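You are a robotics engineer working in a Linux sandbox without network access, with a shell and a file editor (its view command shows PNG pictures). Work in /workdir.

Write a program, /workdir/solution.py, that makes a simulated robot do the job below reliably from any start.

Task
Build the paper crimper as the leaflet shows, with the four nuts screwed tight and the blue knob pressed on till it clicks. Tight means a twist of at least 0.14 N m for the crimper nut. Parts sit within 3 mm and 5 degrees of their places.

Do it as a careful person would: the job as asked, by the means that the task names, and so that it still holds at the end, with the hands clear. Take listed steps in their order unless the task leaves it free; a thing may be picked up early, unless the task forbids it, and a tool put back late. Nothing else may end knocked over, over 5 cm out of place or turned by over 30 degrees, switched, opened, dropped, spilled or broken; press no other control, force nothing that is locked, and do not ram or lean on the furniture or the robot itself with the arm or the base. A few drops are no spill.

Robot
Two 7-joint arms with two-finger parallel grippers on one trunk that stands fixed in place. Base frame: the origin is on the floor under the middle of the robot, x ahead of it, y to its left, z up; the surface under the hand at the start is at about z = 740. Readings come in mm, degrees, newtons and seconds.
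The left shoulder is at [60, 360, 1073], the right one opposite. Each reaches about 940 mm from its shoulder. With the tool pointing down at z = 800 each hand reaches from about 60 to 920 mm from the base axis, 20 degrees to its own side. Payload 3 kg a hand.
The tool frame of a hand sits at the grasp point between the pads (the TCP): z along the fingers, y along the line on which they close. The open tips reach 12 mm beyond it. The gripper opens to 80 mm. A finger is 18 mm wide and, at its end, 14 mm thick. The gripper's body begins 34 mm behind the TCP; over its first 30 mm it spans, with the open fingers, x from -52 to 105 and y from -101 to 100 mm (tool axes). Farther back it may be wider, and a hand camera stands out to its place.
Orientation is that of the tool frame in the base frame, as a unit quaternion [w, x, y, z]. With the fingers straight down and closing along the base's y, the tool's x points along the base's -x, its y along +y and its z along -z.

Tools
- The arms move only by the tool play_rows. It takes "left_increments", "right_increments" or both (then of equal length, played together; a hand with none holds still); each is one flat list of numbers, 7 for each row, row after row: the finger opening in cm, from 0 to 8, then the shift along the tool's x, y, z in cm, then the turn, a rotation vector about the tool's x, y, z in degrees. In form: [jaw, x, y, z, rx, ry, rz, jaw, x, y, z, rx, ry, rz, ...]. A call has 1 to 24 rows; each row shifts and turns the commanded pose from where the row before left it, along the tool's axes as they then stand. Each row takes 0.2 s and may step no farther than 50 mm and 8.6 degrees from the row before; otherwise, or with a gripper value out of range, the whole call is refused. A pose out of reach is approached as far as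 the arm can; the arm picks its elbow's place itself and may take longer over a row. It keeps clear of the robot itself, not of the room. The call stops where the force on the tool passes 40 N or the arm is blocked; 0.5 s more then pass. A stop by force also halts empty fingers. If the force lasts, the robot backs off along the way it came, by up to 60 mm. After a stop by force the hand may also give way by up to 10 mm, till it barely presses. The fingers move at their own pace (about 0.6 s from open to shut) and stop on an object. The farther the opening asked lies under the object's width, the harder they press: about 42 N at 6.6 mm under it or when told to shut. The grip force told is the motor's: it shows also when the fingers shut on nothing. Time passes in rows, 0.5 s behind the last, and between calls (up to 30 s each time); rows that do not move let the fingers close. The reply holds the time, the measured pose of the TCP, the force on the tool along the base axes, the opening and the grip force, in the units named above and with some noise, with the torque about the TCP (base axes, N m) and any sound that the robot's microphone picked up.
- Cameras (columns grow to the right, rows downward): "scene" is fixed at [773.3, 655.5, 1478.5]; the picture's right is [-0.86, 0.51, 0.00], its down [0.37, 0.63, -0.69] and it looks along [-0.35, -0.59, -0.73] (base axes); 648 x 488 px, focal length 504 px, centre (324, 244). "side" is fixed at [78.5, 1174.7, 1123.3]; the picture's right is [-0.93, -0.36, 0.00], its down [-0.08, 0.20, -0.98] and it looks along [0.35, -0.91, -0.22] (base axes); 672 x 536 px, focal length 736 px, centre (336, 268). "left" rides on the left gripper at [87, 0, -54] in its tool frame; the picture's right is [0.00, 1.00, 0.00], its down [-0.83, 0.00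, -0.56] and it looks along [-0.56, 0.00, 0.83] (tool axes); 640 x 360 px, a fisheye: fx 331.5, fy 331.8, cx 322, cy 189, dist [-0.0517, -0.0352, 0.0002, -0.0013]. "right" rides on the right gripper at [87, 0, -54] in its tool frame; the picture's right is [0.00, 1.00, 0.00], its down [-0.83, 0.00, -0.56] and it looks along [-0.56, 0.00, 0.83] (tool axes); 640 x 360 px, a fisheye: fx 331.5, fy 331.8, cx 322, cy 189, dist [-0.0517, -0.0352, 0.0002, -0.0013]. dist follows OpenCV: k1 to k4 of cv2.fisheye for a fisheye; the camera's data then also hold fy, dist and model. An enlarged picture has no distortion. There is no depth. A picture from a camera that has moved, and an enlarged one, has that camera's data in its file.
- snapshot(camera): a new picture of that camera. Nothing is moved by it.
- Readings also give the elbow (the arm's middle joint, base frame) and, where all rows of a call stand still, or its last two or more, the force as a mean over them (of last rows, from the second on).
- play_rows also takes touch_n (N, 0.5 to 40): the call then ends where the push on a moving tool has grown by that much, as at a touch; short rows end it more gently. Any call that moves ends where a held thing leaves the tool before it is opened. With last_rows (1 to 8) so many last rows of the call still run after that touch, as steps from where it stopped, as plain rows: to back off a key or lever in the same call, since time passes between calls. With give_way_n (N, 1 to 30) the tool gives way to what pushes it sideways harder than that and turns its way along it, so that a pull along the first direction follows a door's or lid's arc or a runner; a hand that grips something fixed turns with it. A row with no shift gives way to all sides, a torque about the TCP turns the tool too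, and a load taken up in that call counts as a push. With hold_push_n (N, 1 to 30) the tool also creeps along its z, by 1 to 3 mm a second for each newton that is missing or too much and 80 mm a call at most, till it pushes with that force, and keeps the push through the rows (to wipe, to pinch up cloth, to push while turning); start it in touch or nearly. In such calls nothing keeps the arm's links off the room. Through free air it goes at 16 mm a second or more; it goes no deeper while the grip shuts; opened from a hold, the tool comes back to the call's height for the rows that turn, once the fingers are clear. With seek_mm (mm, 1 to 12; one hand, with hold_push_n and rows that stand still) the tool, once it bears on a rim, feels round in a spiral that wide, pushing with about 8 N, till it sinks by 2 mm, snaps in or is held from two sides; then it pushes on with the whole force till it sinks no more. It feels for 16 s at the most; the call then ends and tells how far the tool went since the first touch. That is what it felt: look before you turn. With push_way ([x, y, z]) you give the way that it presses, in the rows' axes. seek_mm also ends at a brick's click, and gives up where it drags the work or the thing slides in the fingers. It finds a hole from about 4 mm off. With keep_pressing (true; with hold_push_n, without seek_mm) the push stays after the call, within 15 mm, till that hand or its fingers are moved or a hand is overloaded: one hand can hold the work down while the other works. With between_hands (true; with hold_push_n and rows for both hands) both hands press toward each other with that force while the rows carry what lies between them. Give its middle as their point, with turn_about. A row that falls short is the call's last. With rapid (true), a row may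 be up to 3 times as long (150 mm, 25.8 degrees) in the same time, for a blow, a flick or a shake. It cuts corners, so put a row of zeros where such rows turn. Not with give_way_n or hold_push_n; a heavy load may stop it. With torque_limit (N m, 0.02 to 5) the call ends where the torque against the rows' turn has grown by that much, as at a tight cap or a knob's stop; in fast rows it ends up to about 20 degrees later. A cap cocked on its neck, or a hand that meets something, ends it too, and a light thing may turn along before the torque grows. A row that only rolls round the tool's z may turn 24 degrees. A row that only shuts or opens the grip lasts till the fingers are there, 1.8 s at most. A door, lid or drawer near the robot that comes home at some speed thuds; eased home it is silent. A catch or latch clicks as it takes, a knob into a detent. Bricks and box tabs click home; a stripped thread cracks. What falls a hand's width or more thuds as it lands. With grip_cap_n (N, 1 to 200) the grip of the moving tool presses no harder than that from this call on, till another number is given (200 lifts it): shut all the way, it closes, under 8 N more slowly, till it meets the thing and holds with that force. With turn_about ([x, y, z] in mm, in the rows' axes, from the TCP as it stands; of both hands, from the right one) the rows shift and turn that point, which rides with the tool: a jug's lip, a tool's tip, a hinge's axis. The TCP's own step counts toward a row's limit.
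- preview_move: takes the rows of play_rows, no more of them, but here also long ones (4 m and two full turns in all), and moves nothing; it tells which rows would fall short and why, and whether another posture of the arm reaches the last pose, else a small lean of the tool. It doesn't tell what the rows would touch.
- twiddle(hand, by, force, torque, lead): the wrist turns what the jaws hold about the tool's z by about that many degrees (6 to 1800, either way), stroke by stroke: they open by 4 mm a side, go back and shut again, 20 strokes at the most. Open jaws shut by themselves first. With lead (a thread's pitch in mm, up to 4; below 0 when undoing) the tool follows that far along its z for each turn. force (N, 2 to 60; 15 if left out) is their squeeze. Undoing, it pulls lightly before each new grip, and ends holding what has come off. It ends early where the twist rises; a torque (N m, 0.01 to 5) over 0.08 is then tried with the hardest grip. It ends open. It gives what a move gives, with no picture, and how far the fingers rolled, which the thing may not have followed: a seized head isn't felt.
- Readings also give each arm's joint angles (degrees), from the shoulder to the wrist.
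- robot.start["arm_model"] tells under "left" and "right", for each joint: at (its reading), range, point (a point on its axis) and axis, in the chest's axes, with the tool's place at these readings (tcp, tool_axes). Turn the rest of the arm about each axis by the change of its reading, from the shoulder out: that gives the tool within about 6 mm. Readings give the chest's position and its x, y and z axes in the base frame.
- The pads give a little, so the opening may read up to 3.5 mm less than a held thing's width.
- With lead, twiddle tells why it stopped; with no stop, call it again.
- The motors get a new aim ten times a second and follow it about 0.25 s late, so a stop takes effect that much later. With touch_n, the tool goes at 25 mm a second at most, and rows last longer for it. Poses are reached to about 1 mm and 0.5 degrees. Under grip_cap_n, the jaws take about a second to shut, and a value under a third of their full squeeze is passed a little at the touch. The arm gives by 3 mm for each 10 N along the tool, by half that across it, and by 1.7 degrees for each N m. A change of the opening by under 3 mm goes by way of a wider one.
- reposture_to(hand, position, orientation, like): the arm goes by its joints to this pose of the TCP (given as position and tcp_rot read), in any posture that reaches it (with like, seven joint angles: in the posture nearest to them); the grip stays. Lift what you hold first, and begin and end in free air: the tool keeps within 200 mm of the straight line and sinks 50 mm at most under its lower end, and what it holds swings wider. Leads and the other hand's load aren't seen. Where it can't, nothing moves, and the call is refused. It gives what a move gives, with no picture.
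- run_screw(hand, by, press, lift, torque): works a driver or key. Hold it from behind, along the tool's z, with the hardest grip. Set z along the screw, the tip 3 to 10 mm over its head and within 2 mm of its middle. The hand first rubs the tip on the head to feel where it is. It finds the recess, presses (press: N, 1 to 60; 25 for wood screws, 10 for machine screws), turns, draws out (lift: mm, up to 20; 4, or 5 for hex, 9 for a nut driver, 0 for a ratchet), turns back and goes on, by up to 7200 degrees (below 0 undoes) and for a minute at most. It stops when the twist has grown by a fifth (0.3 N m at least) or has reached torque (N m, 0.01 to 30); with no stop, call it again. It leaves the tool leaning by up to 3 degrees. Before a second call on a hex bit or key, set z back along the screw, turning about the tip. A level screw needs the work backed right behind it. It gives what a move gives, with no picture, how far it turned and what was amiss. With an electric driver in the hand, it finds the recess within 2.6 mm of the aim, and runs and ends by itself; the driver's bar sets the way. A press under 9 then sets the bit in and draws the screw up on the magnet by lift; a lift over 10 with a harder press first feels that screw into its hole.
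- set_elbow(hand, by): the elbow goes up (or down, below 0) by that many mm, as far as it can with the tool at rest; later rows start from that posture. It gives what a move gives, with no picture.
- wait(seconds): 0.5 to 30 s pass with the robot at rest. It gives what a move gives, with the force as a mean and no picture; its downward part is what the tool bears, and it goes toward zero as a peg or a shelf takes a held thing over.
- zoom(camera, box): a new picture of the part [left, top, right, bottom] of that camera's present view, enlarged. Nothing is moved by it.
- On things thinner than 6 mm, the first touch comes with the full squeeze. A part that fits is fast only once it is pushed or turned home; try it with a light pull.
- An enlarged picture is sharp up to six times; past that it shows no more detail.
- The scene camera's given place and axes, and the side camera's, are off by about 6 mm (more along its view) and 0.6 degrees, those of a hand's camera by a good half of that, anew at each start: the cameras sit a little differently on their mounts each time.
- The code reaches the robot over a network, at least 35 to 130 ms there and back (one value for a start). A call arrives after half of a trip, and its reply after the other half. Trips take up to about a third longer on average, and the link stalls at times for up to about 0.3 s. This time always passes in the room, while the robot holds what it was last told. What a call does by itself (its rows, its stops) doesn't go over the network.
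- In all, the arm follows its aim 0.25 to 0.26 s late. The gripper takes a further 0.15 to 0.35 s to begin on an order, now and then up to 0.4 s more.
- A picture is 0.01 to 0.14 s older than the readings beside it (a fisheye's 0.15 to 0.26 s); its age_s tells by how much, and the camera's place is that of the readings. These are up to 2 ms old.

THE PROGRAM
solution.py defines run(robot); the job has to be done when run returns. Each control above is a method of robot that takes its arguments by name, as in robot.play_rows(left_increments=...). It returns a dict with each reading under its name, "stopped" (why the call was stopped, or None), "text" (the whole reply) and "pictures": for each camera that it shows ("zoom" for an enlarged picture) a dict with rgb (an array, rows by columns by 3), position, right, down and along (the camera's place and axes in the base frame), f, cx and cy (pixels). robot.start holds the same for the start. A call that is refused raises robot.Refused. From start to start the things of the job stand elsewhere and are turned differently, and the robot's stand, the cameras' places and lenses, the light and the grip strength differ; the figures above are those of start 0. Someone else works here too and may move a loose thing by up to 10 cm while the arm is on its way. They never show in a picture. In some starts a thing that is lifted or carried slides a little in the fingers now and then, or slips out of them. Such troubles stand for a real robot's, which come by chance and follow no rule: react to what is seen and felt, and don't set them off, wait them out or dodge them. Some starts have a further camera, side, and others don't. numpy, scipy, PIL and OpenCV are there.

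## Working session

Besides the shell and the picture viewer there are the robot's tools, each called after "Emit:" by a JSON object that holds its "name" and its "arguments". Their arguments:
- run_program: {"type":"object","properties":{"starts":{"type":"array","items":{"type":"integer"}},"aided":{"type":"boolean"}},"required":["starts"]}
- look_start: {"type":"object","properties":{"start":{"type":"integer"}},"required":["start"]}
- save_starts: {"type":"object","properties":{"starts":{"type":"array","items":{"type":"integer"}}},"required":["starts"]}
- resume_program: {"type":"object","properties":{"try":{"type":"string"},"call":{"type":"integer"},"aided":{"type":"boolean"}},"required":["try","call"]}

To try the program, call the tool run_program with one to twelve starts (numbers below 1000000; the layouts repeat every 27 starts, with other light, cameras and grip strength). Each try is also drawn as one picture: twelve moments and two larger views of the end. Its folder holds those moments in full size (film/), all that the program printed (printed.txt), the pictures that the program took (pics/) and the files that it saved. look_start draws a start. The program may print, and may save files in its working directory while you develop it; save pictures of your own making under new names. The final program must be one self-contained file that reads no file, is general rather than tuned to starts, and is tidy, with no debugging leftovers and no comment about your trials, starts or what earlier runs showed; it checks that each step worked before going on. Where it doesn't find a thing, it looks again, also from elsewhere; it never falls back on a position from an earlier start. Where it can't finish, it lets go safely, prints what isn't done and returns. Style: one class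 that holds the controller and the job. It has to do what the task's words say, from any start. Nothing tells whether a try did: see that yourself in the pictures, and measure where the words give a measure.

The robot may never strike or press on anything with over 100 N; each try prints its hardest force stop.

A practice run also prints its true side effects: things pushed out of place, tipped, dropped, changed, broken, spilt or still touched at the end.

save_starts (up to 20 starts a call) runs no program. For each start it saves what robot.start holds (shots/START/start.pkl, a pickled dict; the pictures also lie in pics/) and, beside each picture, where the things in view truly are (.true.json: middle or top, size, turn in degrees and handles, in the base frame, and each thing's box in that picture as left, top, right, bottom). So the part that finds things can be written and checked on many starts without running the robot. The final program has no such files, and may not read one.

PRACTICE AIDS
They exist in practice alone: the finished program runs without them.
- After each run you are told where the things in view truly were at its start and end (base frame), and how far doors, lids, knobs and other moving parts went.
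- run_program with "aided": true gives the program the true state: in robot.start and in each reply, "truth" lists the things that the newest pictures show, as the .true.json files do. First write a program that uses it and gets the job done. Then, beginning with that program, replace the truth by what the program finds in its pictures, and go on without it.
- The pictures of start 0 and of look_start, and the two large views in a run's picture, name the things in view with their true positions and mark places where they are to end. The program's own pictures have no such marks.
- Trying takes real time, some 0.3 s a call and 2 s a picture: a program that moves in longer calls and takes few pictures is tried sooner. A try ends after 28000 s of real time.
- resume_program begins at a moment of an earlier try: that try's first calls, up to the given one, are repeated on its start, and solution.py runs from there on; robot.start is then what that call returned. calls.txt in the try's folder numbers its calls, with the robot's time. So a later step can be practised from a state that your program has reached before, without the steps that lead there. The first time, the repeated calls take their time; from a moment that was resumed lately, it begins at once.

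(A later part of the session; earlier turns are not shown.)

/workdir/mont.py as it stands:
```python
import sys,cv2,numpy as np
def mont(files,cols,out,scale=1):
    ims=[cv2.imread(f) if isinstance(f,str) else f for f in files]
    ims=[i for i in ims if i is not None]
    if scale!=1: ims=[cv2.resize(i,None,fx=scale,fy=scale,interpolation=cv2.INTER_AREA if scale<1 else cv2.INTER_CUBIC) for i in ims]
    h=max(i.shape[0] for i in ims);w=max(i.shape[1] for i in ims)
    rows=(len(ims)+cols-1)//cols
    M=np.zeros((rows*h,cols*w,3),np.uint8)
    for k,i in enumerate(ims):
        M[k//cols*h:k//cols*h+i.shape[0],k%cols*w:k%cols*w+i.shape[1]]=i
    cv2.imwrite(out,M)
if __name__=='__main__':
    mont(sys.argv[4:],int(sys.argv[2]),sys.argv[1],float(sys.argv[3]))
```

Emit:
{"name": "run_program", "arguments": {"starts": [0,3,5,6,7,8,10,12,15,16,18,21], "aided": true}}

```text
start 0: the program ran to its end; ended at 94 s after 114 calls; force stops 0; side effects: none; picture: runs/013_start0/film.png
truly, at the start (base frame, mm): lower bearing middle [434.0, 193.0, 761.0], turned 70.0 degrees; lower bearing middle [582.0, 190.0, 761.0], turned 96.0 degrees; drive roller middle [438.0, -328.0, 768.0], turned -177.0 degrees; middle bearing middle [436.0, -31.0, 762.0], turned -120.0 degrees; middle bearing middle [365.0, 261.0, 753.0], turned 177.0 degrees; top roller middle [508.0, -315.0, 768.0], turned -179.0 degrees; bearing cap middle [427.0, 81.0, 757.0], turned 93.0 degrees; bearing cap middle [727.0, 335.0, 748.0], turned 130.0 degrees; crimper nut middle [658.0, 211.0, 756.0], turned -2.0 degrees; crimper nut middle [427.0, 311.0, 750.0], turned 7.0 degrees; crimper nut middle [549.0, 46.0, 756.0], turned -175.0 degrees; crimper nut middle [410.0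, -94.0, 756.0], turned 179.0 degrees; winding knob middle [637.0, -202.0, 764.0], turned -59.0 degrees; crimper base middle [548.0, -80.0, 798.0], turned -90.0 degrees; paper crimper board middle [548.0, -80.0, 755.0], turned -90.0 degrees; paper crimper leaflet middle [810.0, -68.0, 873.0], turned -90.0 degrees
truly, at the end (base frame, mm): lower bearing middle [434.0, 193.0, 761.0], turned 70.0 degrees; lower bearing middle [582.0, 190.0, 761.0], turned 96.0 degrees; drive roller middle [438.0, -328.0, 768.0], turned -177.0 degrees; middle bearing middle [436.0, -31.0, 762.0], turned -120.0 degrees; middle bearing middle [365.0, 261.0, 753.0], turned 177.0 degrees; top roller middle [508.0, -315.0, 768.0], turned -179.0 degrees; bearing cap middle [427.0, 81.0, 757.0], turned 93.0 degrees; bearing cap middle [727.0, 335.0, 748.0], turned 130.0 degrees; crimper nut middle [658.0, 211.0, 756.0], turned -2.0 degrees; crimper nut middle [427.0, 311.0, 750.0], turned 7.0 degrees; crimper nut middle [549.0, 46.0, 756.0], turned -175.0 degrees; crimper nut middle [410.0, -94.0, 756.0], turned 179.0 degrees; winding knob middle [637.0, -202.0, 764.0], turned -59.0 degrees; crimper base middle [548.0, -80.0, 798.0], turned -90.0 degrees; paper crimper board middle [548.0, -80.0, 755.0], turned -90.0 degrees; paper crimper leaflet middle [810.0, -68.0, 873.0], turned -90.0 degrees

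start 3: the program ran to its end; ended at 98 s after 114 calls; force stops 0; side effects: none; picture: runs/013_start3/film.png
truly, at the start (base frame, mm): lower bearing middle [358.0, 398.0, 752.0], turned -32.0 degrees; lower bearing middle [563.0, 60.0, 761.0], turned 142.0 degrees; drive roller middle [338.0, -278.0, 768.0], turned -177.0 degrees; middle bearing middle [256.0, 158.0, 748.0], turned 33.0 degrees; middle bearing middle [499.0, 343.0, 761.0], turned 178.0 degrees; top roller middle [408.0, -265.0, 768.0], turned -179.0 degrees; bearing cap middle [444.0, 413.0, 748.0], turned -21.0 degrees; bearing cap middle [456.0, 206.0, 757.0], turned -127.0 degrees; crimper nut middle [602.0, 336.0, 756.0], turned 74.0 degrees; crimper nut middle [326.0, 46.0, 756.0], turned 79.0 degrees; crimper nut middle [569.0, 210.0, 756.0], turned 135.0 degrees; crimper nut middle [341.0, 113.0, 756.0], turned -24.0 degrees; winding knob middle [568.0, -108.0, 764.0], turned -116.0 degrees; crimper base middle [448.0, -30.0, 798.0], turned -90.0 degrees; paper crimper board middle [448.0, -30.0, 755.0], turned -90.0 degrees; paper crimper leaflet middle [716.0, -33.0, 873.0], turned -89.0 degrees
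truly, at the end (base frame, mm): lower bearing middle [358.0, 398.0, 752.0], turned -32.0 degrees; lower bearing middle [563.0, 60.0, 761.0], turned 142.0 degrees; drive roller middle [338.0, -278.0, 768.0], turned -177.0 degrees; middle bearing middle [256.0, 158.0, 748.0], turned 33.0 degrees; middle bearing middle [499.0, 343.0, 761.0], turned 178.0 degrees; top roller middle [408.0, -265.0, 768.0], turned -179.0 degrees; bearing cap middle [444.0, 413.0, 748.0], turned -21.0 degrees; bearing cap middle [456.0, 206.0, 757.0], turned -127.0 degrees; crimper nut middle [602.0, 336.0, 756.0], turned 74.0 degrees; crimper nut middle [326.0, 46.0, 756.0], turned 79.0 degrees; crimper nut middle [569.0, 210.0, 756.0], turned 135.0 degrees; crimper nut middle [341.0, 113.0, 756.0], turned -24.0 degrees; winding knob middle [568.0, -108.0, 764.0], turned -116.0 degrees; crimper base middle [448.0, -30.0, 798.0], turned -90.0 degrees; paper crimper board middle [448.0, -30.0, 755.0], turned -90.0 degrees; paper crimper leaflet middle [716.0, -33.0, 873.0], turned -89.0 degrees

start 5: the program ran to its end; ended at 90 s after 113 calls; force stops 0; side effects: none; picture: runs/013_start5/film.png
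truly, at the start (base frame, mm): lower bearing middle [375.0, 308.0, 752.0], turned -28.0 degrees; lower bearing middle [594.0, 326.0, 748.0], turned 106.0 degrees; drive roller middle [438.0, -328.0, 768.0], turned -178.0 degrees; middle bearing middle [408.0, 7.0, 762.0], turned 148.0 degrees; middle bearing middle [591.0, 141.0, 762.0], turned -51.0 degrees; top roller middle [508.0, -315.0, 768.0], turned -179.0 degrees; bearing cap middle [556.0, 55.0, 757.0], turned 111.0 degrees; bearing cap middle [495.0, 358.0, 748.0], turned 53.0 degrees; crimper nut middle [509.0, 193.0, 756.0], turned 101.0 degrees; crimper nut middle [689.0, 272.0, 756.0], turned 164.0 degrees; crimper nut middle [452.0, 219.0, 756.0], turned 75.0 degrees; crimper nut middle [673.0, 175.0, 756.0], turned 96.0 degrees; winding knob middle [432.0, -175.0, 764.0], turned -49.0 degrees; paper crimper leaflet middle [815.0, -41.0, 873.0], turned -90.0 degrees; crimper base middle [548.0, -80.0, 798.0], turned -90.0 degrees; paper crimper board middle [548.0, -80.0, 755.0], turned -90.0 degrees
truly, at the end (base frame, mm): lower bearing middle [375.0, 308.0, 752.0], turned -28.0 degrees; lower bearing middle [594.0, 326.0, 748.0], turned 106.0 degrees; drive roller middle [438.0, -328.0, 768.0], turned -178.0 degrees; middle bearing middle [408.0, 7.0, 762.0], turned 148.0 degrees; middle bearing middle [591.0, 141.0, 762.0], turned -51.0 degrees; top roller middle [508.0, -315.0, 768.0], turned -179.0 degrees; bearing cap middle [556.0, 55.0, 757.0], turned 111.0 degrees; bearing cap middle [495.0, 358.0, 748.0], turned 53.0 degrees; crimper nut middle [509.0, 193.0, 756.0], turned 101.0 degrees; crimper nut middle [689.0, 272.0, 756.0], turned 164.0 degrees; crimper nut middle [452.0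, 219.0, 756.0], turned 75.0 degrees; crimper nut middle [673.0, 175.0, 756.0], turned 96.0 degrees; winding knob middle [432.0, -175.0, 764.0], turned -49.0 degrees; crimper base middle [548.0, -80.0, 798.0], turned -90.0 degrees; paper crimper board middle [548.0, -80.0, 755.0], turned -90.0 degrees; paper crimper leaflet middle [815.0, -41.0, 873.0], turned -90.0 degrees

start 6: the program ran to its end; ended at 89 s after 114 calls; force stops 0; side effects: none; picture: runs/013_start6/film.png
truly, at the start (base frame, mm): lower bearing middle [677.0, 200.0, 759.0], turned 49.0 degrees; lower bearing middle [734.0, 12.0, 761.0], turned 10.0 degrees; drive roller middle [488.0, -428.0, 768.0], turned -178.0 degrees; middle bearing middle [566.0, 171.0, 762.0], turned -41.0 degrees; middle bearing middle [501.0, -94.0, 762.0], turned 92.0 degrees; top roller middle [558.0, -415.0, 768.0], turned -179.0 degrees; bearing cap middle [705.0, -73.0, 757.0], turned -104.0 degrees; bearing cap middle [508.0, -10.0, 757.0], turned -90.0 degrees; crimper nut middle [507.0, 170.0, 756.0], turned 14.0 degrees; crimper nut middle [636.0, 84.0, 756.0], turned 116.0 degrees; crimper nut middle [414.0, -109.0, 747.0], turned 102.0 degrees; crimper nut middle [502.0, 234.0, 747.0], turned 51.0 degrees; winding knob middle [485.0, -250.0, 764.0], turned 100.0 degrees; crimper base middle [598.0, -180.0, 798.0], turned -90.0 degrees; paper crimper board middle [598.0, -180.0, 755.0], turned -90.0 degrees; paper crimper leaflet middle [866.0, -217.0, 873.0], turned -90.0 degrees
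truly, at the end (base frame, mm): lower bearing middle [677.0, 200.0, 759.0], turned 49.0 degrees; lower bearing middle [734.0, 12.0, 761.0], turned 10.0 degrees; drive roller middle [488.0, -428.0, 768.0], turned -178.0 degrees; middle bearing middle [566.0, 171.0, 762.0], turned -41.0 degrees; middle bearing middle [501.0, -94.0, 762.0], turned 92.0 degrees; top roller middle [558.0, -415.0, 768.0], turned -179.0 degrees; bearing cap middle [705.0, -73.0, 757.0], turned -104.0 degrees; bearing cap middle [508.0, -10.0, 757.0], turned -90.0 degrees; crimper nut middle [507.0, 170.0, 756.0], turned 14.0 degrees; crimper nut middle [636.0, 84.0, 756.0], turned 116.0 degrees; crimper nut middle [414.0, -109.0, 747.0], turned 102.0 degrees; crimper nut middle [502.0, 234.0, 747.0], turned 51.0 degrees; winding knob middle [485.0, -250.0, 764.0], turned 100.0 degrees; crimper base middle [598.0, -180.0, 798.0], turned -90.0 degrees; paper crimper board middle [598.0, -180.0, 755.0], turned -90.0 degrees; paper crimper leaflet middle [866.0, -217.0, 873.0], turned -90.0 degrees

start 7: the program ran to its end; ended at 104 s after 113 calls; force stops 0; side effects: none; picture: runs/013_start7/film.png
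truly, at the start (base frame, mm): lower bearing middle [445.0, 127.0, 761.0], turned -61.0 degrees; lower bearing middle [317.0, -106.0, 761.0], turned 64.0 degrees; drive roller middle [338.0, -278.0, 768.0], turned -177.0 degrees; middle bearing middle [384.0, 257.0, 762.0], turned -77.0 degrees; middle bearing middle [309.0, 178.0, 762.0], turned 23.0 degrees; top roller middle [408.0, -265.0, 768.0], turned -179.0 degrees; bearing cap middle [314.0, 10.0, 757.0], turned -109.0 degrees; bearing cap middle [537.0, 67.0, 757.0], turned -153.0 degrees; crimper nut middle [514.0, 412.0, 747.0], turned 83.0 degrees; crimper nut middle [266.0, 87.0, 747.0], turned -103.0 degrees; crimper nut middle [383.0, 349.0, 750.0], turned -122.0 degrees; crimper nut middle [466.0, -150.0, 756.0], turned 99.0 degrees; winding knob middle [557.0, -17.0, 764.0], turned 166.0 degrees; paper crimper leaflet middle [716.0, -51.0, 873.0], turned -88.0 degrees; crimper base middle [448.0, -30.0, 798.0], turned -90.0 degrees; paper crimper board middle [448.0, -30.0, 755.0], turned -90.0 degrees
truly, at the end (base frame, mm): lower bearing middle [445.0, 127.0, 761.0], turned -61.0 degrees; lower bearing middle [317.0, -106.0, 761.0], turned 64.0 degrees; drive roller middle [338.0, -278.0, 768.0], turned -177.0 degrees; middle bearing middle [384.0, 257.0, 762.0], turned -77.0 degrees; middle bearing middle [309.0, 178.0, 762.0], turned 23.0 degrees; top roller middle [408.0, -265.0, 768.0], turned -179.0 degrees; bearing cap middle [314.0, 10.0, 757.0], turned -109.0 degrees; bearing cap middle [537.0, 67.0, 757.0], turned -153.0 degrees; crimper nut middle [514.0, 412.0, 747.0], turned 83.0 degrees; crimper nut middle [266.0, 87.0, 747.0], turned -103.0 degrees; crimper nut middle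 [383.0, 349.0, 750.0], turned -122.0 degrees; crimper nut middle [466.0, -150.0, 756.0], turned 99.0 degrees; winding knob middle [557.0, -17.0, 764.0], turned 166.0 degrees; crimper base middle [448.0, -30.0, 798.0], turned -90.0 degrees; paper crimper board middle [448.0, -30.0, 755.0], turned -90.0 degrees; paper crimper leaflet middle [716.0, -51.0, 873.0], turned -88.0 degrees

start 8: the program ran to its end; ended at 93 s after 113 calls; force stops 0; side effects: none; picture: runs/013_start8/film.png
truly, at the start (base frame, mm): lower bearing middle [539.0, 336.0, 761.0], turned -105.0 degrees; lower bearing middle [515.0, 39.0, 761.0], turned -58.0 degrees; drive roller middle [538.0, -278.0, 768.0], turned -177.0 degrees; middle bearing middle [638.0, 321.0, 762.0], turned 158.0 degrees; middle bearing middle [767.0, 387.0, 753.0], turned 45.0 degrees; top roller middle [608.0, -265.0, 768.0], turned -179.0 degrees; bearing cap middle [515.0, 215.0, 757.0], turned 71.0 degrees; bearing cap middle [785.0, 91.0, 757.0], turned -179.0 degrees; crimper nut middle [516.0, 425.0, 747.0], turned 172.0 degrees; crimper nut middle [556.0, 112.0, 756.0], turned 168.0 degrees; crimper nut middle [654.0, 127.0, 756.0], turned -60.0 degrees; crimper nut middle [801.0, 255.0, 756.0], turned -171.0 degrees; winding knob middle [686.0, -288.0, 764.0], turned 140.0 degrees; crimper base middle [648.0, -30.0, 798.0], turned -90.0 degrees; paper crimper board middle [648.0, -30.0, 755.0], turned -90.0 degrees; paper crimper leaflet middle [908.0, -30.0, 873.0], turned -90.0 degrees
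truly, at the end (base frame, mm): lower bearing middle [539.0, 336.0, 761.0], turned -105.0 degrees; lower bearing middle [515.0, 39.0, 761.0], turned -58.0 degrees; drive roller middle [538.0, -278.0, 768.0], turned -177.0 degrees; middle bearing middle [638.0, 321.0, 762.0], turned 158.0 degrees; middle bearing middle [767.0, 387.0, 753.0], turned 45.0 degrees; top roller middle [608.0, -265.0, 768.0], turned -179.0 degrees; bearing cap middle [515.0, 215.0, 757.0], turned 71.0 degrees; bearing cap middle [785.0, 91.0, 757.0], turned -179.0 degrees; crimper nut middle [516.0, 425.0, 747.0], turned 172.0 degrees; crimper nut middle [556.0, 112.0, 756.0], turned 168.0 degrees; crimper nut middle [654.0, 127.0, 756.0], turned -60.0 degrees; crimper nut middle [801.0, 255.0, 756.0], turned -171.0 degrees; winding knob middle [686.0, -288.0, 764.0], turned 140.0 degrees; crimper base middle [648.0, -30.0, 798.0], turned -90.0 degrees; paper crimper board middle [648.0, -30.0, 755.0], turned -90.0 degrees; paper crimper leaflet middle [908.0, -30.0, 873.0], turned -90.0 degrees

start 10: the program ran to its end; ended at 100 s after 116 calls; force stops 0; side effects: none; picture: runs/013_start10/film.png
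truly, at the start (base frame, mm): lower bearing middle [305.0, 282.0, 761.0], turned -43.0 degrees; lower bearing middle [350.0, 393.0, 752.0], turned 85.0 degrees; drive roller middle [338.0, -278.0, 768.0], turned -177.0 degrees; middle bearing middle [631.0, 252.0, 748.0], turned -159.0 degrees; middle bearing middle [504.0, 120.0, 762.0], turned 73.0 degrees; top roller middle [408.0, -265.0, 768.0], turned -179.0 degrees; bearing cap middle [310.0, 29.0, 757.0], turned -32.0 degrees; bearing cap middle [435.0, 360.0, 754.0], turned -140.0 degrees; crimper nut middle [422.0, 95.0, 756.0], turned 90.0 degrees; crimper nut middle [582.0, 371.0, 747.0], turned 51.0 degrees; crimper nut middle [362.0, -80.0, 756.0], turned 165.0 degrees; crimper nut middle [569.0, 17.0, 756.0], turned 157.0 degrees; winding knob middle [570.0, -90.0, 764.0], turned 4.0 degrees; crimper base middle [448.0, -30.0, 798.0], turned -90.0 degrees; paper crimper board middle [448.0, -30.0, 755.0], turned -90.0 degrees; paper crimper leaflet middle [713.0, -62.0, 873.0], turned -89.0 degrees
truly, at the end (base frame, mm): lower bearing middle [305.0, 282.0, 761.0], turned -43.0 degrees; lower bearing middle [350.0, 393.0, 752.0], turned 85.0 degrees; drive roller middle [338.0, -278.0, 768.0], turned -177.0 degrees; middle bearing middle [631.0, 252.0, 748.0], turned -159.0 degrees; middle bearing middle [504.0, 120.0, 762.0], turned 73.0 degrees; top roller middle [408.0, -265.0, 768.0], turned -179.0 degrees; bearing cap middle [310.0, 29.0, 757.0], turned -32.0 degrees; bearing cap middle [435.0, 360.0, 754.0], turned -140.0 degrees; crimper nut middle [422.0, 95.0, 756.0], turned 90.0 degrees; crimper nut middle [582.0, 371.0, 747.0], turned 51.0 degrees; crimper nut middle [362.0,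 -80.0, 756.0], turned 165.0 degrees; crimper nut middle [569.0, 17.0, 756.0], turned 157.0 degrees; winding knob middle [570.0, -90.0, 764.0], turned 4.0 degrees; crimper base middle [448.0, -30.0, 798.0], turned -90.0 degrees; paper crimper board middle [448.0, -30.0, 755.0], turned -90.0 degrees; paper crimper leaflet middle [713.0, -62.0, 873.0], turned -89.0 degrees

start 12: the program ran to its end; ended at 99 s after 116 calls; force stops 0; side effects: none; picture: runs/013_start12/film.png
truly, at the start (base frame, mm): lower bearing middle [311.0, 286.0, 761.0], turned -112.0 degrees; lower bearing middle [312.0, 385.0, 752.0], turned 139.0 degrees; drive roller middle [338.0, -278.0, 768.0], turned -177.0 degrees; middle bearing middle [622.0, 301.0, 760.0], turned -56.0 degrees; middle bearing middle [407.0, 135.0, 762.0], turned -97.0 degrees; top roller middle [408.0, -265.0, 768.0], turned -179.0 degrees; bearing cap middle [270.0, 170.0, 748.0], turned 14.0 degrees; bearing cap middle [296.0, 50.0, 757.0], turned -4.0 degrees; crimper nut middle [548.0, -24.0, 756.0], turned -177.0 degrees; crimper nut middle [503.0, 211.0, 756.0], turned 142.0 degrees; crimper nut middle [684.0, 246.0, 747.0], turned -46.0 degrees; crimper nut middle [397.0, 422.0, 747.0], turned 93.0 degrees; winding knob middle [502.0, -285.0, 764.0], turned 16.0 degrees; paper crimper leaflet middle [708.0, -30.0, 873.0], turned -90.0 degrees; crimper base middle [448.0, -30.0, 798.0], turned -90.0 degrees; paper crimper board middle [448.0, -30.0, 755.0], turned -90.0 degrees
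truly, at the end (base frame, mm): lower bearing middle [311.0, 286.0, 761.0], turned -112.0 degrees; lower bearing middle [312.0, 385.0, 752.0], turned 139.0 degrees; drive roller middle [338.0, -278.0, 768.0], turned -177.0 degrees; middle bearing middle [622.0, 301.0, 760.0], turned -56.0 degrees; middle bearing middle [407.0, 135.0, 762.0], turned -97.0 degrees; top roller middle [408.0, -265.0, 768.0], turned -179.0 degrees; bearing cap middle [270.0, 170.0, 748.0], turned 14.0 degrees; bearing cap middle [296.0, 50.0, 757.0], turned -4.0 degrees; crimper nut middle [548.0, -24.0, 756.0], turned -177.0 degrees; crimper nut middle [503.0, 211.0, 756.0], turned 142.0 degrees; crimper nut middle [684.0, 246.0, 747.0], turned -46.0 degrees; crimper nut middle [397.0, 422.0, 747.0], turned 93.0 degrees; winding knob middle [502.0, -285.0, 764.0], turned 16.0 degrees; crimper base middle [448.0, -30.0, 798.0], turned -90.0 degrees; paper crimper board middle [448.0, -30.0, 755.0], turned -90.0 degrees; paper crimper leaflet middle [708.0, -30.0, 873.0], turned -90.0 degrees

start 15: the program ran to its end; ended at 104 s after 113 calls; force stops 0; side effects: none; picture: runs/013_start15/film.png
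truly, at the start (base frame, mm): lower bearing middle [263.0, 16.0, 752.0], turned 177.0 degrees; lower bearing middle [599.0, 327.0, 761.0], turned -40.0 degrees; drive roller middle [338.0, -278.0, 768.0], turned -177.0 degrees; middle bearing middle [445.0, 201.0, 762.0], turned 149.0 degrees; middle bearing middle [255.0, 290.0, 748.0], turned 116.0 degrees; top roller middle [408.0, -265.0, 768.0], turned -178.0 degrees; bearing cap middle [584.0, 141.0, 757.0], turned 2.0 degrees; bearing cap middle [462.0, 389.0, 748.0], turned 140.0 degrees; crimper nut middle [537.0, 370.0, 747.0], turned -52.0 degrees; crimper nut middle [328.0, 99.0, 756.0], turned -112.0 degrees; crimper nut middle [357.0, 400.0, 747.0], turned 129.0 degrees; crimper nut middle [535.0, -11.0, 756.0], turned -15.0 degrees; winding knob middle [562.0, -309.0, 764.0], turned -141.0 degrees; crimper base middle [448.0, -30.0, 798.0], turned -90.0 degrees; paper crimper leaflet middle [715.0, -22.0, 873.0], turned -89.0 degrees; paper crimper board middle [448.0, -30.0, 755.0], turned -90.0 degrees
truly, at the end (base frame, mm): lower bearing middle [263.0, 16.0, 752.0], turned 177.0 degrees; lower bearing middle [599.0, 327.0, 761.0], turned -40.0 degrees; drive roller middle [338.0, -278.0, 768.0], turned -177.0 degrees; middle bearing middle [445.0, 201.0, 762.0], turned 149.0 degrees; middle bearing middle [255.0, 290.0, 748.0], turned 116.0 degrees; top roller middle [408.0, -265.0, 768.0], turned -178.0 degrees; bearing cap middle [584.0, 141.0, 757.0], turned 2.0 degrees; bearing cap middle [462.0, 389.0, 748.0], turned 140.0 degrees; crimper nut middle [537.0, 370.0, 747.0], turned -52.0 degrees; crimper nut middle [328.0, 99.0, 756.0], turned -112.0 degrees; crimper nut middle [357.0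, 400.0, 747.0], turned 129.0 degrees; crimper nut middle [535.0, -11.0, 756.0], turned -15.0 degrees; winding knob middle [562.0, -309.0, 764.0], turned -141.0 degrees; crimper base middle [448.0, -30.0, 798.0], turned -90.0 degrees; paper crimper board middle [448.0, -30.0, 755.0], turned -90.0 degrees; paper crimper leaflet middle [715.0, -22.0, 873.0], turned -89.0 degrees

start 16: the program ran to its end; ended at 94 s after 112 calls; force stops 0; side effects: none; picture: runs/013_start16/film.png
truly, at the start (base frame, mm): lower bearing middle [347.0, 389.0, 752.0], turned -82.0 degrees; lower bearing middle [598.0, 318.0, 761.0], turned -60.0 degrees; drive roller middle [338.0, -278.0, 768.0], turned -178.0 degrees; middle bearing middle [569.0, -11.0, 762.0], turned 16.0 degrees; middle bearing middle [273.0, 264.0, 753.0], turned -178.0 degrees; top roller middle [408.0, -265.0, 768.0], turned -179.0 degrees; bearing cap middle [428.0, 399.0, 748.0], turned 46.0 degrees; bearing cap middle [455.0, 292.0, 757.0], turned 32.0 degrees; crimper nut middle [475.0, 146.0, 756.0], turned -51.0 degrees; crimper nut middle [305.0, 140.0, 756.0], turned 113.0 degrees; crimper nut middle [368.0, 294.0, 756.0], turned 137.0 degrees; crimper nut middle [565.0, 222.0, 756.0], turned 65.0 degrees; winding knob middle [275.0, -290.0, 755.0], turned 142.0 degrees; paper crimper leaflet middle [708.0, -30.0, 873.0], turned -90.0 degrees; crimper base middle [448.0, -30.0, 798.0], turned -90.0 degrees; paper crimper board middle [448.0, -30.0, 755.0], turned -90.0 degrees
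truly, at the end (base frame, mm): lower bearing middle [347.0, 389.0, 752.0], turned -82.0 degrees; lower bearing middle [598.0, 318.0, 761.0], turned -60.0 degrees; drive roller middle [338.0, -278.0, 768.0], turned -178.0 degrees; middle bearing middle [569.0, -11.0, 762.0], turned 16.0 degrees; middle bearing middle [273.0, 264.0, 753.0], turned -178.0 degrees; top roller middle [408.0, -265.0, 768.0], turned -179.0 degrees; bearing cap middle [428.0, 399.0, 748.0], turned 46.0 degrees; bearing cap middle [455.0, 292.0, 757.0], turned 32.0 degrees; crimper nut middle [475.0, 146.0, 756.0], turned -51.0 degrees; crimper nut middle [305.0, 140.0, 756.0], turned 113.0 degrees; crimper nut middle [368.0, 294.0, 756.0], turned 137.0 degrees; crimper nut middle [565.0, 222.0, 756.0], turned 65.0 degrees; winding knob middle [275.0, -290.0, 755.0], turned 142.0 degrees; crimper base middle [448.0, -30.0, 798.0], turned -90.0 degrees; paper crimper board middle [448.0, -30.0, 755.0], turned -90.0 degrees; paper crimper leaflet middle [708.0, -30.0, 873.0], turned -90.0 degrees

start 18: the program ran to its end; ended at 90 s after 113 calls; force stops 0; side effects: none; picture: runs/013_start18/film.png
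truly, at the start (base frame, mm): lower bearing middle [394.0, 133.0, 761.0], turned -98.0 degrees; lower bearing middle [522.0, 377.0, 748.0], turned 47.0 degrees; drive roller middle [388.0, -278.0, 768.0], turned -177.0 degrees; middle bearing middle [602.0, 11.0, 762.0], turned 40.0 degrees; middle bearing middle [638.0, 241.0, 762.0], turned 171.0 degrees; top roller middle [458.0, -265.0, 768.0], turned -179.0 degrees; bearing cap middle [373.0, 260.0, 757.0], turned 119.0 degrees; bearing cap middle [314.0, -26.0, 748.0], turned 47.0 degrees; crimper nut middle [413.0, 27.0, 756.0], turned 92.0 degrees; crimper nut middle [507.0, 190.0, 756.0], turned -37.0 degrees; crimper nut middle [444.0, 238.0, 756.0], turned 126.0 degrees; crimper nut middle [703.0, 216.0, 747.0], turned 113.0 degrees; winding knob middle [478.0, 95.0, 764.0], turned 141.0 degrees; crimper base middle [498.0, -30.0, 798.0], turned -90.0 degrees; paper crimper board middle [498.0, -30.0, 755.0], turned -90.0 degrees; paper crimper leaflet middle [758.0, -30.0, 873.0], turned -90.0 degrees
truly, at the end (base frame, mm): lower bearing middle [394.0, 133.0, 761.0], turned -98.0 degrees; lower bearing middle [522.0, 377.0, 748.0], turned 47.0 degrees; drive roller middle [388.0, -278.0, 768.0], turned -177.0 degrees; middle bearing middle [602.0, 11.0, 762.0], turned 40.0 degrees; middle bearing middle [638.0, 241.0, 762.0], turned 171.0 degrees; top roller middle [458.0, -265.0, 768.0], turned -179.0 degrees; bearing cap middle [373.0, 260.0, 757.0], turned 119.0 degrees; bearing cap middle [314.0, -26.0, 748.0], turned 47.0 degrees; crimper nut middle [413.0, 27.0, 756.0], turned 92.0 degrees; crimper nut middle [507.0, 190.0, 756.0], turned -37.0 degrees; crimper nut middle [444.0, 238.0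, 756.0], turned 126.0 degrees; crimper nut middle [703.0, 216.0, 747.0], turned 113.0 degrees; winding knob middle [478.0, 95.0, 764.0], turned 141.0 degrees; crimper base middle [498.0, -30.0, 798.0], turned -90.0 degrees; paper crimper board middle [498.0, -30.0, 755.0], turned -90.0 degrees; paper crimper leaflet middle [758.0, -30.0, 873.0], turned -90.0 degrees

start 21: the program ran to its end; ended at 95 s after 114 calls; force stops 0; side effects: none; picture: runs/013_start21/film.png
truly, at the start (base frame, mm): lower bearing middle [511.0, 134.0, 761.0], turned -8.0 degrees; lower bearing middle [475.0, 39.0, 761.0], turned 115.0 degrees; drive roller middle [338.0, -328.0, 768.0], turned -177.0 degrees; middle bearing middle [249.0, 209.0, 748.0], turned -8.0 degrees; middle bearing middle [564.0, 102.0, 762.0], turned -14.0 degrees; top roller middle [408.0, -315.0, 768.0], turned -179.0 degrees; bearing cap middle [396.0, 158.0, 757.0], turned 100.0 degrees; bearing cap middle [497.0, 336.0, 748.0], turned 119.0 degrees; crimper nut middle [360.0, -9.0, 756.0], turned -61.0 degrees; crimper nut middle [566.0, 220.0, 756.0], turned 25.0 degrees; crimper nut middle [542.0, 2.0, 756.0], turned -180.0 degrees; crimper nut middle [521.0, -191.0, 756.0], turned 85.0 degrees; winding knob middle [574.0, -239.0, 764.0], turned 172.0 degrees; paper crimper leaflet middle [708.0, -80.0, 873.0], turned -90.0 degrees; crimper base middle [448.0, -80.0, 798.0], turned -90.0 degrees; paper crimper board middle [448.0, -80.0, 755.0], turned -90.0 degrees
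truly, at the end (base frame, mm): lower bearing middle [511.0, 134.0, 761.0], turned -8.0 degrees; lower bearing middle [475.0, 39.0, 761.0], turned 115.0 degrees; drive roller middle [338.0, -328.0, 768.0], turned -177.0 degrees; middle bearing middle [249.0, 209.0, 748.0], turned -8.0 degrees; middle bearing middle [564.0, 102.0, 762.0], turned -14.0 degrees; top roller middle [408.0, -315.0, 768.0], turned -179.0 degrees; bearing cap middle [396.0, 158.0, 757.0], turned 100.0 degrees; bearing cap middle [497.0, 336.0, 748.0], turned 119.0 degrees; crimper nut middle [360.0, -9.0, 756.0], turned -61.0 degrees; crimper nut middle [566.0, 220.0, 756.0], turned 25.0 degrees; crimper nut middle [542.0, 2.0, 756.0], turned -180.0 degrees; crimper nut middle [521.0, -191.0, 756.0], turned 85.0 degrees; winding knob middle [574.0, -239.0, 764.0], turned 172.0 degrees; crimper base middle [448.0, -80.0, 798.0], turned -90.0 degrees; paper crimper board middle [448.0, -80.0, 755.0], turned -90.0 degrees; paper crimper leaflet middle [708.0, -80.0, 873.0], turned -90.0 degrees
```

```bash
cd /workdir; grep -h FAIL runs/013_*/log.txt | cut -c1-300; cut -c1-170 runs/013_start6/log.txt | head -48; python3 mont.py v/a.png 3 0.7 runs/013_start3/survey{0,1,2,3,4,5}.png;  python3 mont.py v/b.png 5 0.4 runs/013_start3/cal_left{0,1,2,3,4}.png runs/013_start3/part{0,1,2,3,4,6,10,11,12}_{0,1}.png
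```

```text
t 14.3
cal left 0 0.5199325638763068 150.95220378153098
   err [-0.9 -1.2 -1.9] [33.1, 39.4, 21.2, 69.2, -14.2, 73.8, 53.9]
cal left 1 1.1369955205098745 59.790399577678244
   err [ 1.8 -0.2  1.4] [39.9, 47.2, 8.1, 63.7, -6.3, 69.7, 117.9]
cal left 2 2.5579170996092193 25
   err [-39.1   1.7  17. ] [39.1, 69.2, 12.2, 24.8, -4.4, 93.7, 91.3]
cal left 3 0.6044700820822833 61.66978481925
   err [ 0.1 -0.4  0.4] [30.8, 49.1, 23.4, 63.8, -18.5, 70.5, -17.2]
cal left 4 0.3089859538488451 83.48073940281901
   err [-0.6  0.3  0.6] [41.4, 40.2, 7.7, 80.8, -17.3, 52.2, 57.0]
t 28.2
0 crimper nut [502.0, 234.0, 747.0] left [494. 279. 898.   0.   0.   0.   0.] [ 0.9 -0.1  0.6] [10.0, -0.1, 0.5, 148.5, 0.0, 31.3, 10.7] 32.5
1 lower bearing [677.0, 200.0, 759.0] left [663. 155. 909.   0.   0.   0.   0.] [-1.5 -1.4  0.6] [16.3, 26.1, 2.8, 107.2, -1.5, 47.0, 19.7] 35.5
2 middle bearing [566.0, 171.0, 762.0] left [552. 216. 909.   0.   0.   0.   0.] [-0.8  0.5  1. ] [14.3, 8.2, 1.9, 134.7, -0.3, 37.1, 16.7] 38.5
3 crimper nut [507.0, 170.0, 756.0] left [499. 125. 898.   0.   0.   0.   0.] [-1.1 -1.2 -0.2] [20.9, 7.8, 7.3, 137.8, -1.4, 34.5, 29.1] 41.4
4 crimper nut [636.0, 84.0, 756.0] left [628.  39. 898.   0.   0.   0.   0.] [-1.7  0.7  0.4] [24.2, 29.3, 5.9, 104.2, -4.5, 46.6, 32.3] 44.6
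5 lower bearing [734.0, 12.0, 761.0] left [679. -33. 884.   0.   0.   0.   0.] [-0.4 -0.1  0.8] [28.0, 45.1, 5.9, 79.1, -4.7, 56.2, 34.7] 47.5
6 bearing cap [508.0, -10.0, 757.0] left [494.  35. 909.   0.   0.   0.   0.] [ 0.4 -0.4 -0.3] [29.3, 12.8, 7.5, 128.4, -2.4, 39.0, 38.5] 51.0
7 bearing cap [705.0, -73.0, 757.0] right [650. -28. 884.   0.   0.   0.   0.] [-0.6  0.1  1.7] [24.2, 34.6, 5.9, 97.3, -4.0, 48.1, 31.9] 59.1
8 middle bearing [501.0, -94.0, 762.0] right [ 487. -139.  909.    0.    0.    0.    0.] [ 0.8 -0.4 -0.1] [21.6, 4.1, 5.7, 140.6, -0.9, 35.6, 27.8] 62.2
9 crimper nut [414.0, -109.0, 747.0] right [406. -64. 898.   0.   0.   0.   0.] [-1.4  1.6  0.8] [27.5, 1.9, 13.2, 145.7, -0.8, 32.9, 41.2] 65.1
10 winding knob [485.0, -250.0, 764.0] right [ 474. -295.  904.    0.    0.    0.    0.] [ 0.2  1.7 -1.4] [11.4, -4.0, -2.3, 152.5, 0.0, 31.4, 9.3] 68.1
11 top roller [558.0, -415.0, 768.0] right [ 533. -460.  932.    0.    0.    0.    0.] [0.3 0.7 0.4] [0.8, 1.6, -12.6, 139.7, 0.8, 38.8, -12.6] 71.0
12 drive roller [488.0, -428.0, 768.0] right [ 463. -383.  932.    0.    0.    0.    0.] [-0.  -0.1 -0.1] [3.3, -10.8, -6.7, 154.2, -2.8, 36.8, -0.7] 73.9
cal right 0 0.030379443006229395 150.95220378153098
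   err [-0.  -0.2  0.9] [13.5, -0.3, 6.1, 124.7, 0.3, 55.3, 19.1]
cal right 1 0.00628765343780084 59.790399577678244
   err [-0.4 -0.8  0.3] [10.3, 10.9, 8.4, 121.7, -2.4, 47.5, -49.8]
cal right 2 0.3476075042835226 25
   err [-0.3 -0.2 -0.2] [16.7, 39.8, -3.1, 77.8, 8.8, 91.6, 11.9]
cal right 3 0.5490452848004388 61.66978481925
   err [0.2 1.2 0.1] [32.2, 11.4, -14.0, 121.3, 4.0, 47.9, 85.7]
cal right 4 0.028785031761919547 83.48073940281901
   err [ 0.3 -1.  -0.4] [27.6, 7.8, -8.4, 133.0, -6.0, 28.2, 24.3]
t 88.7
```

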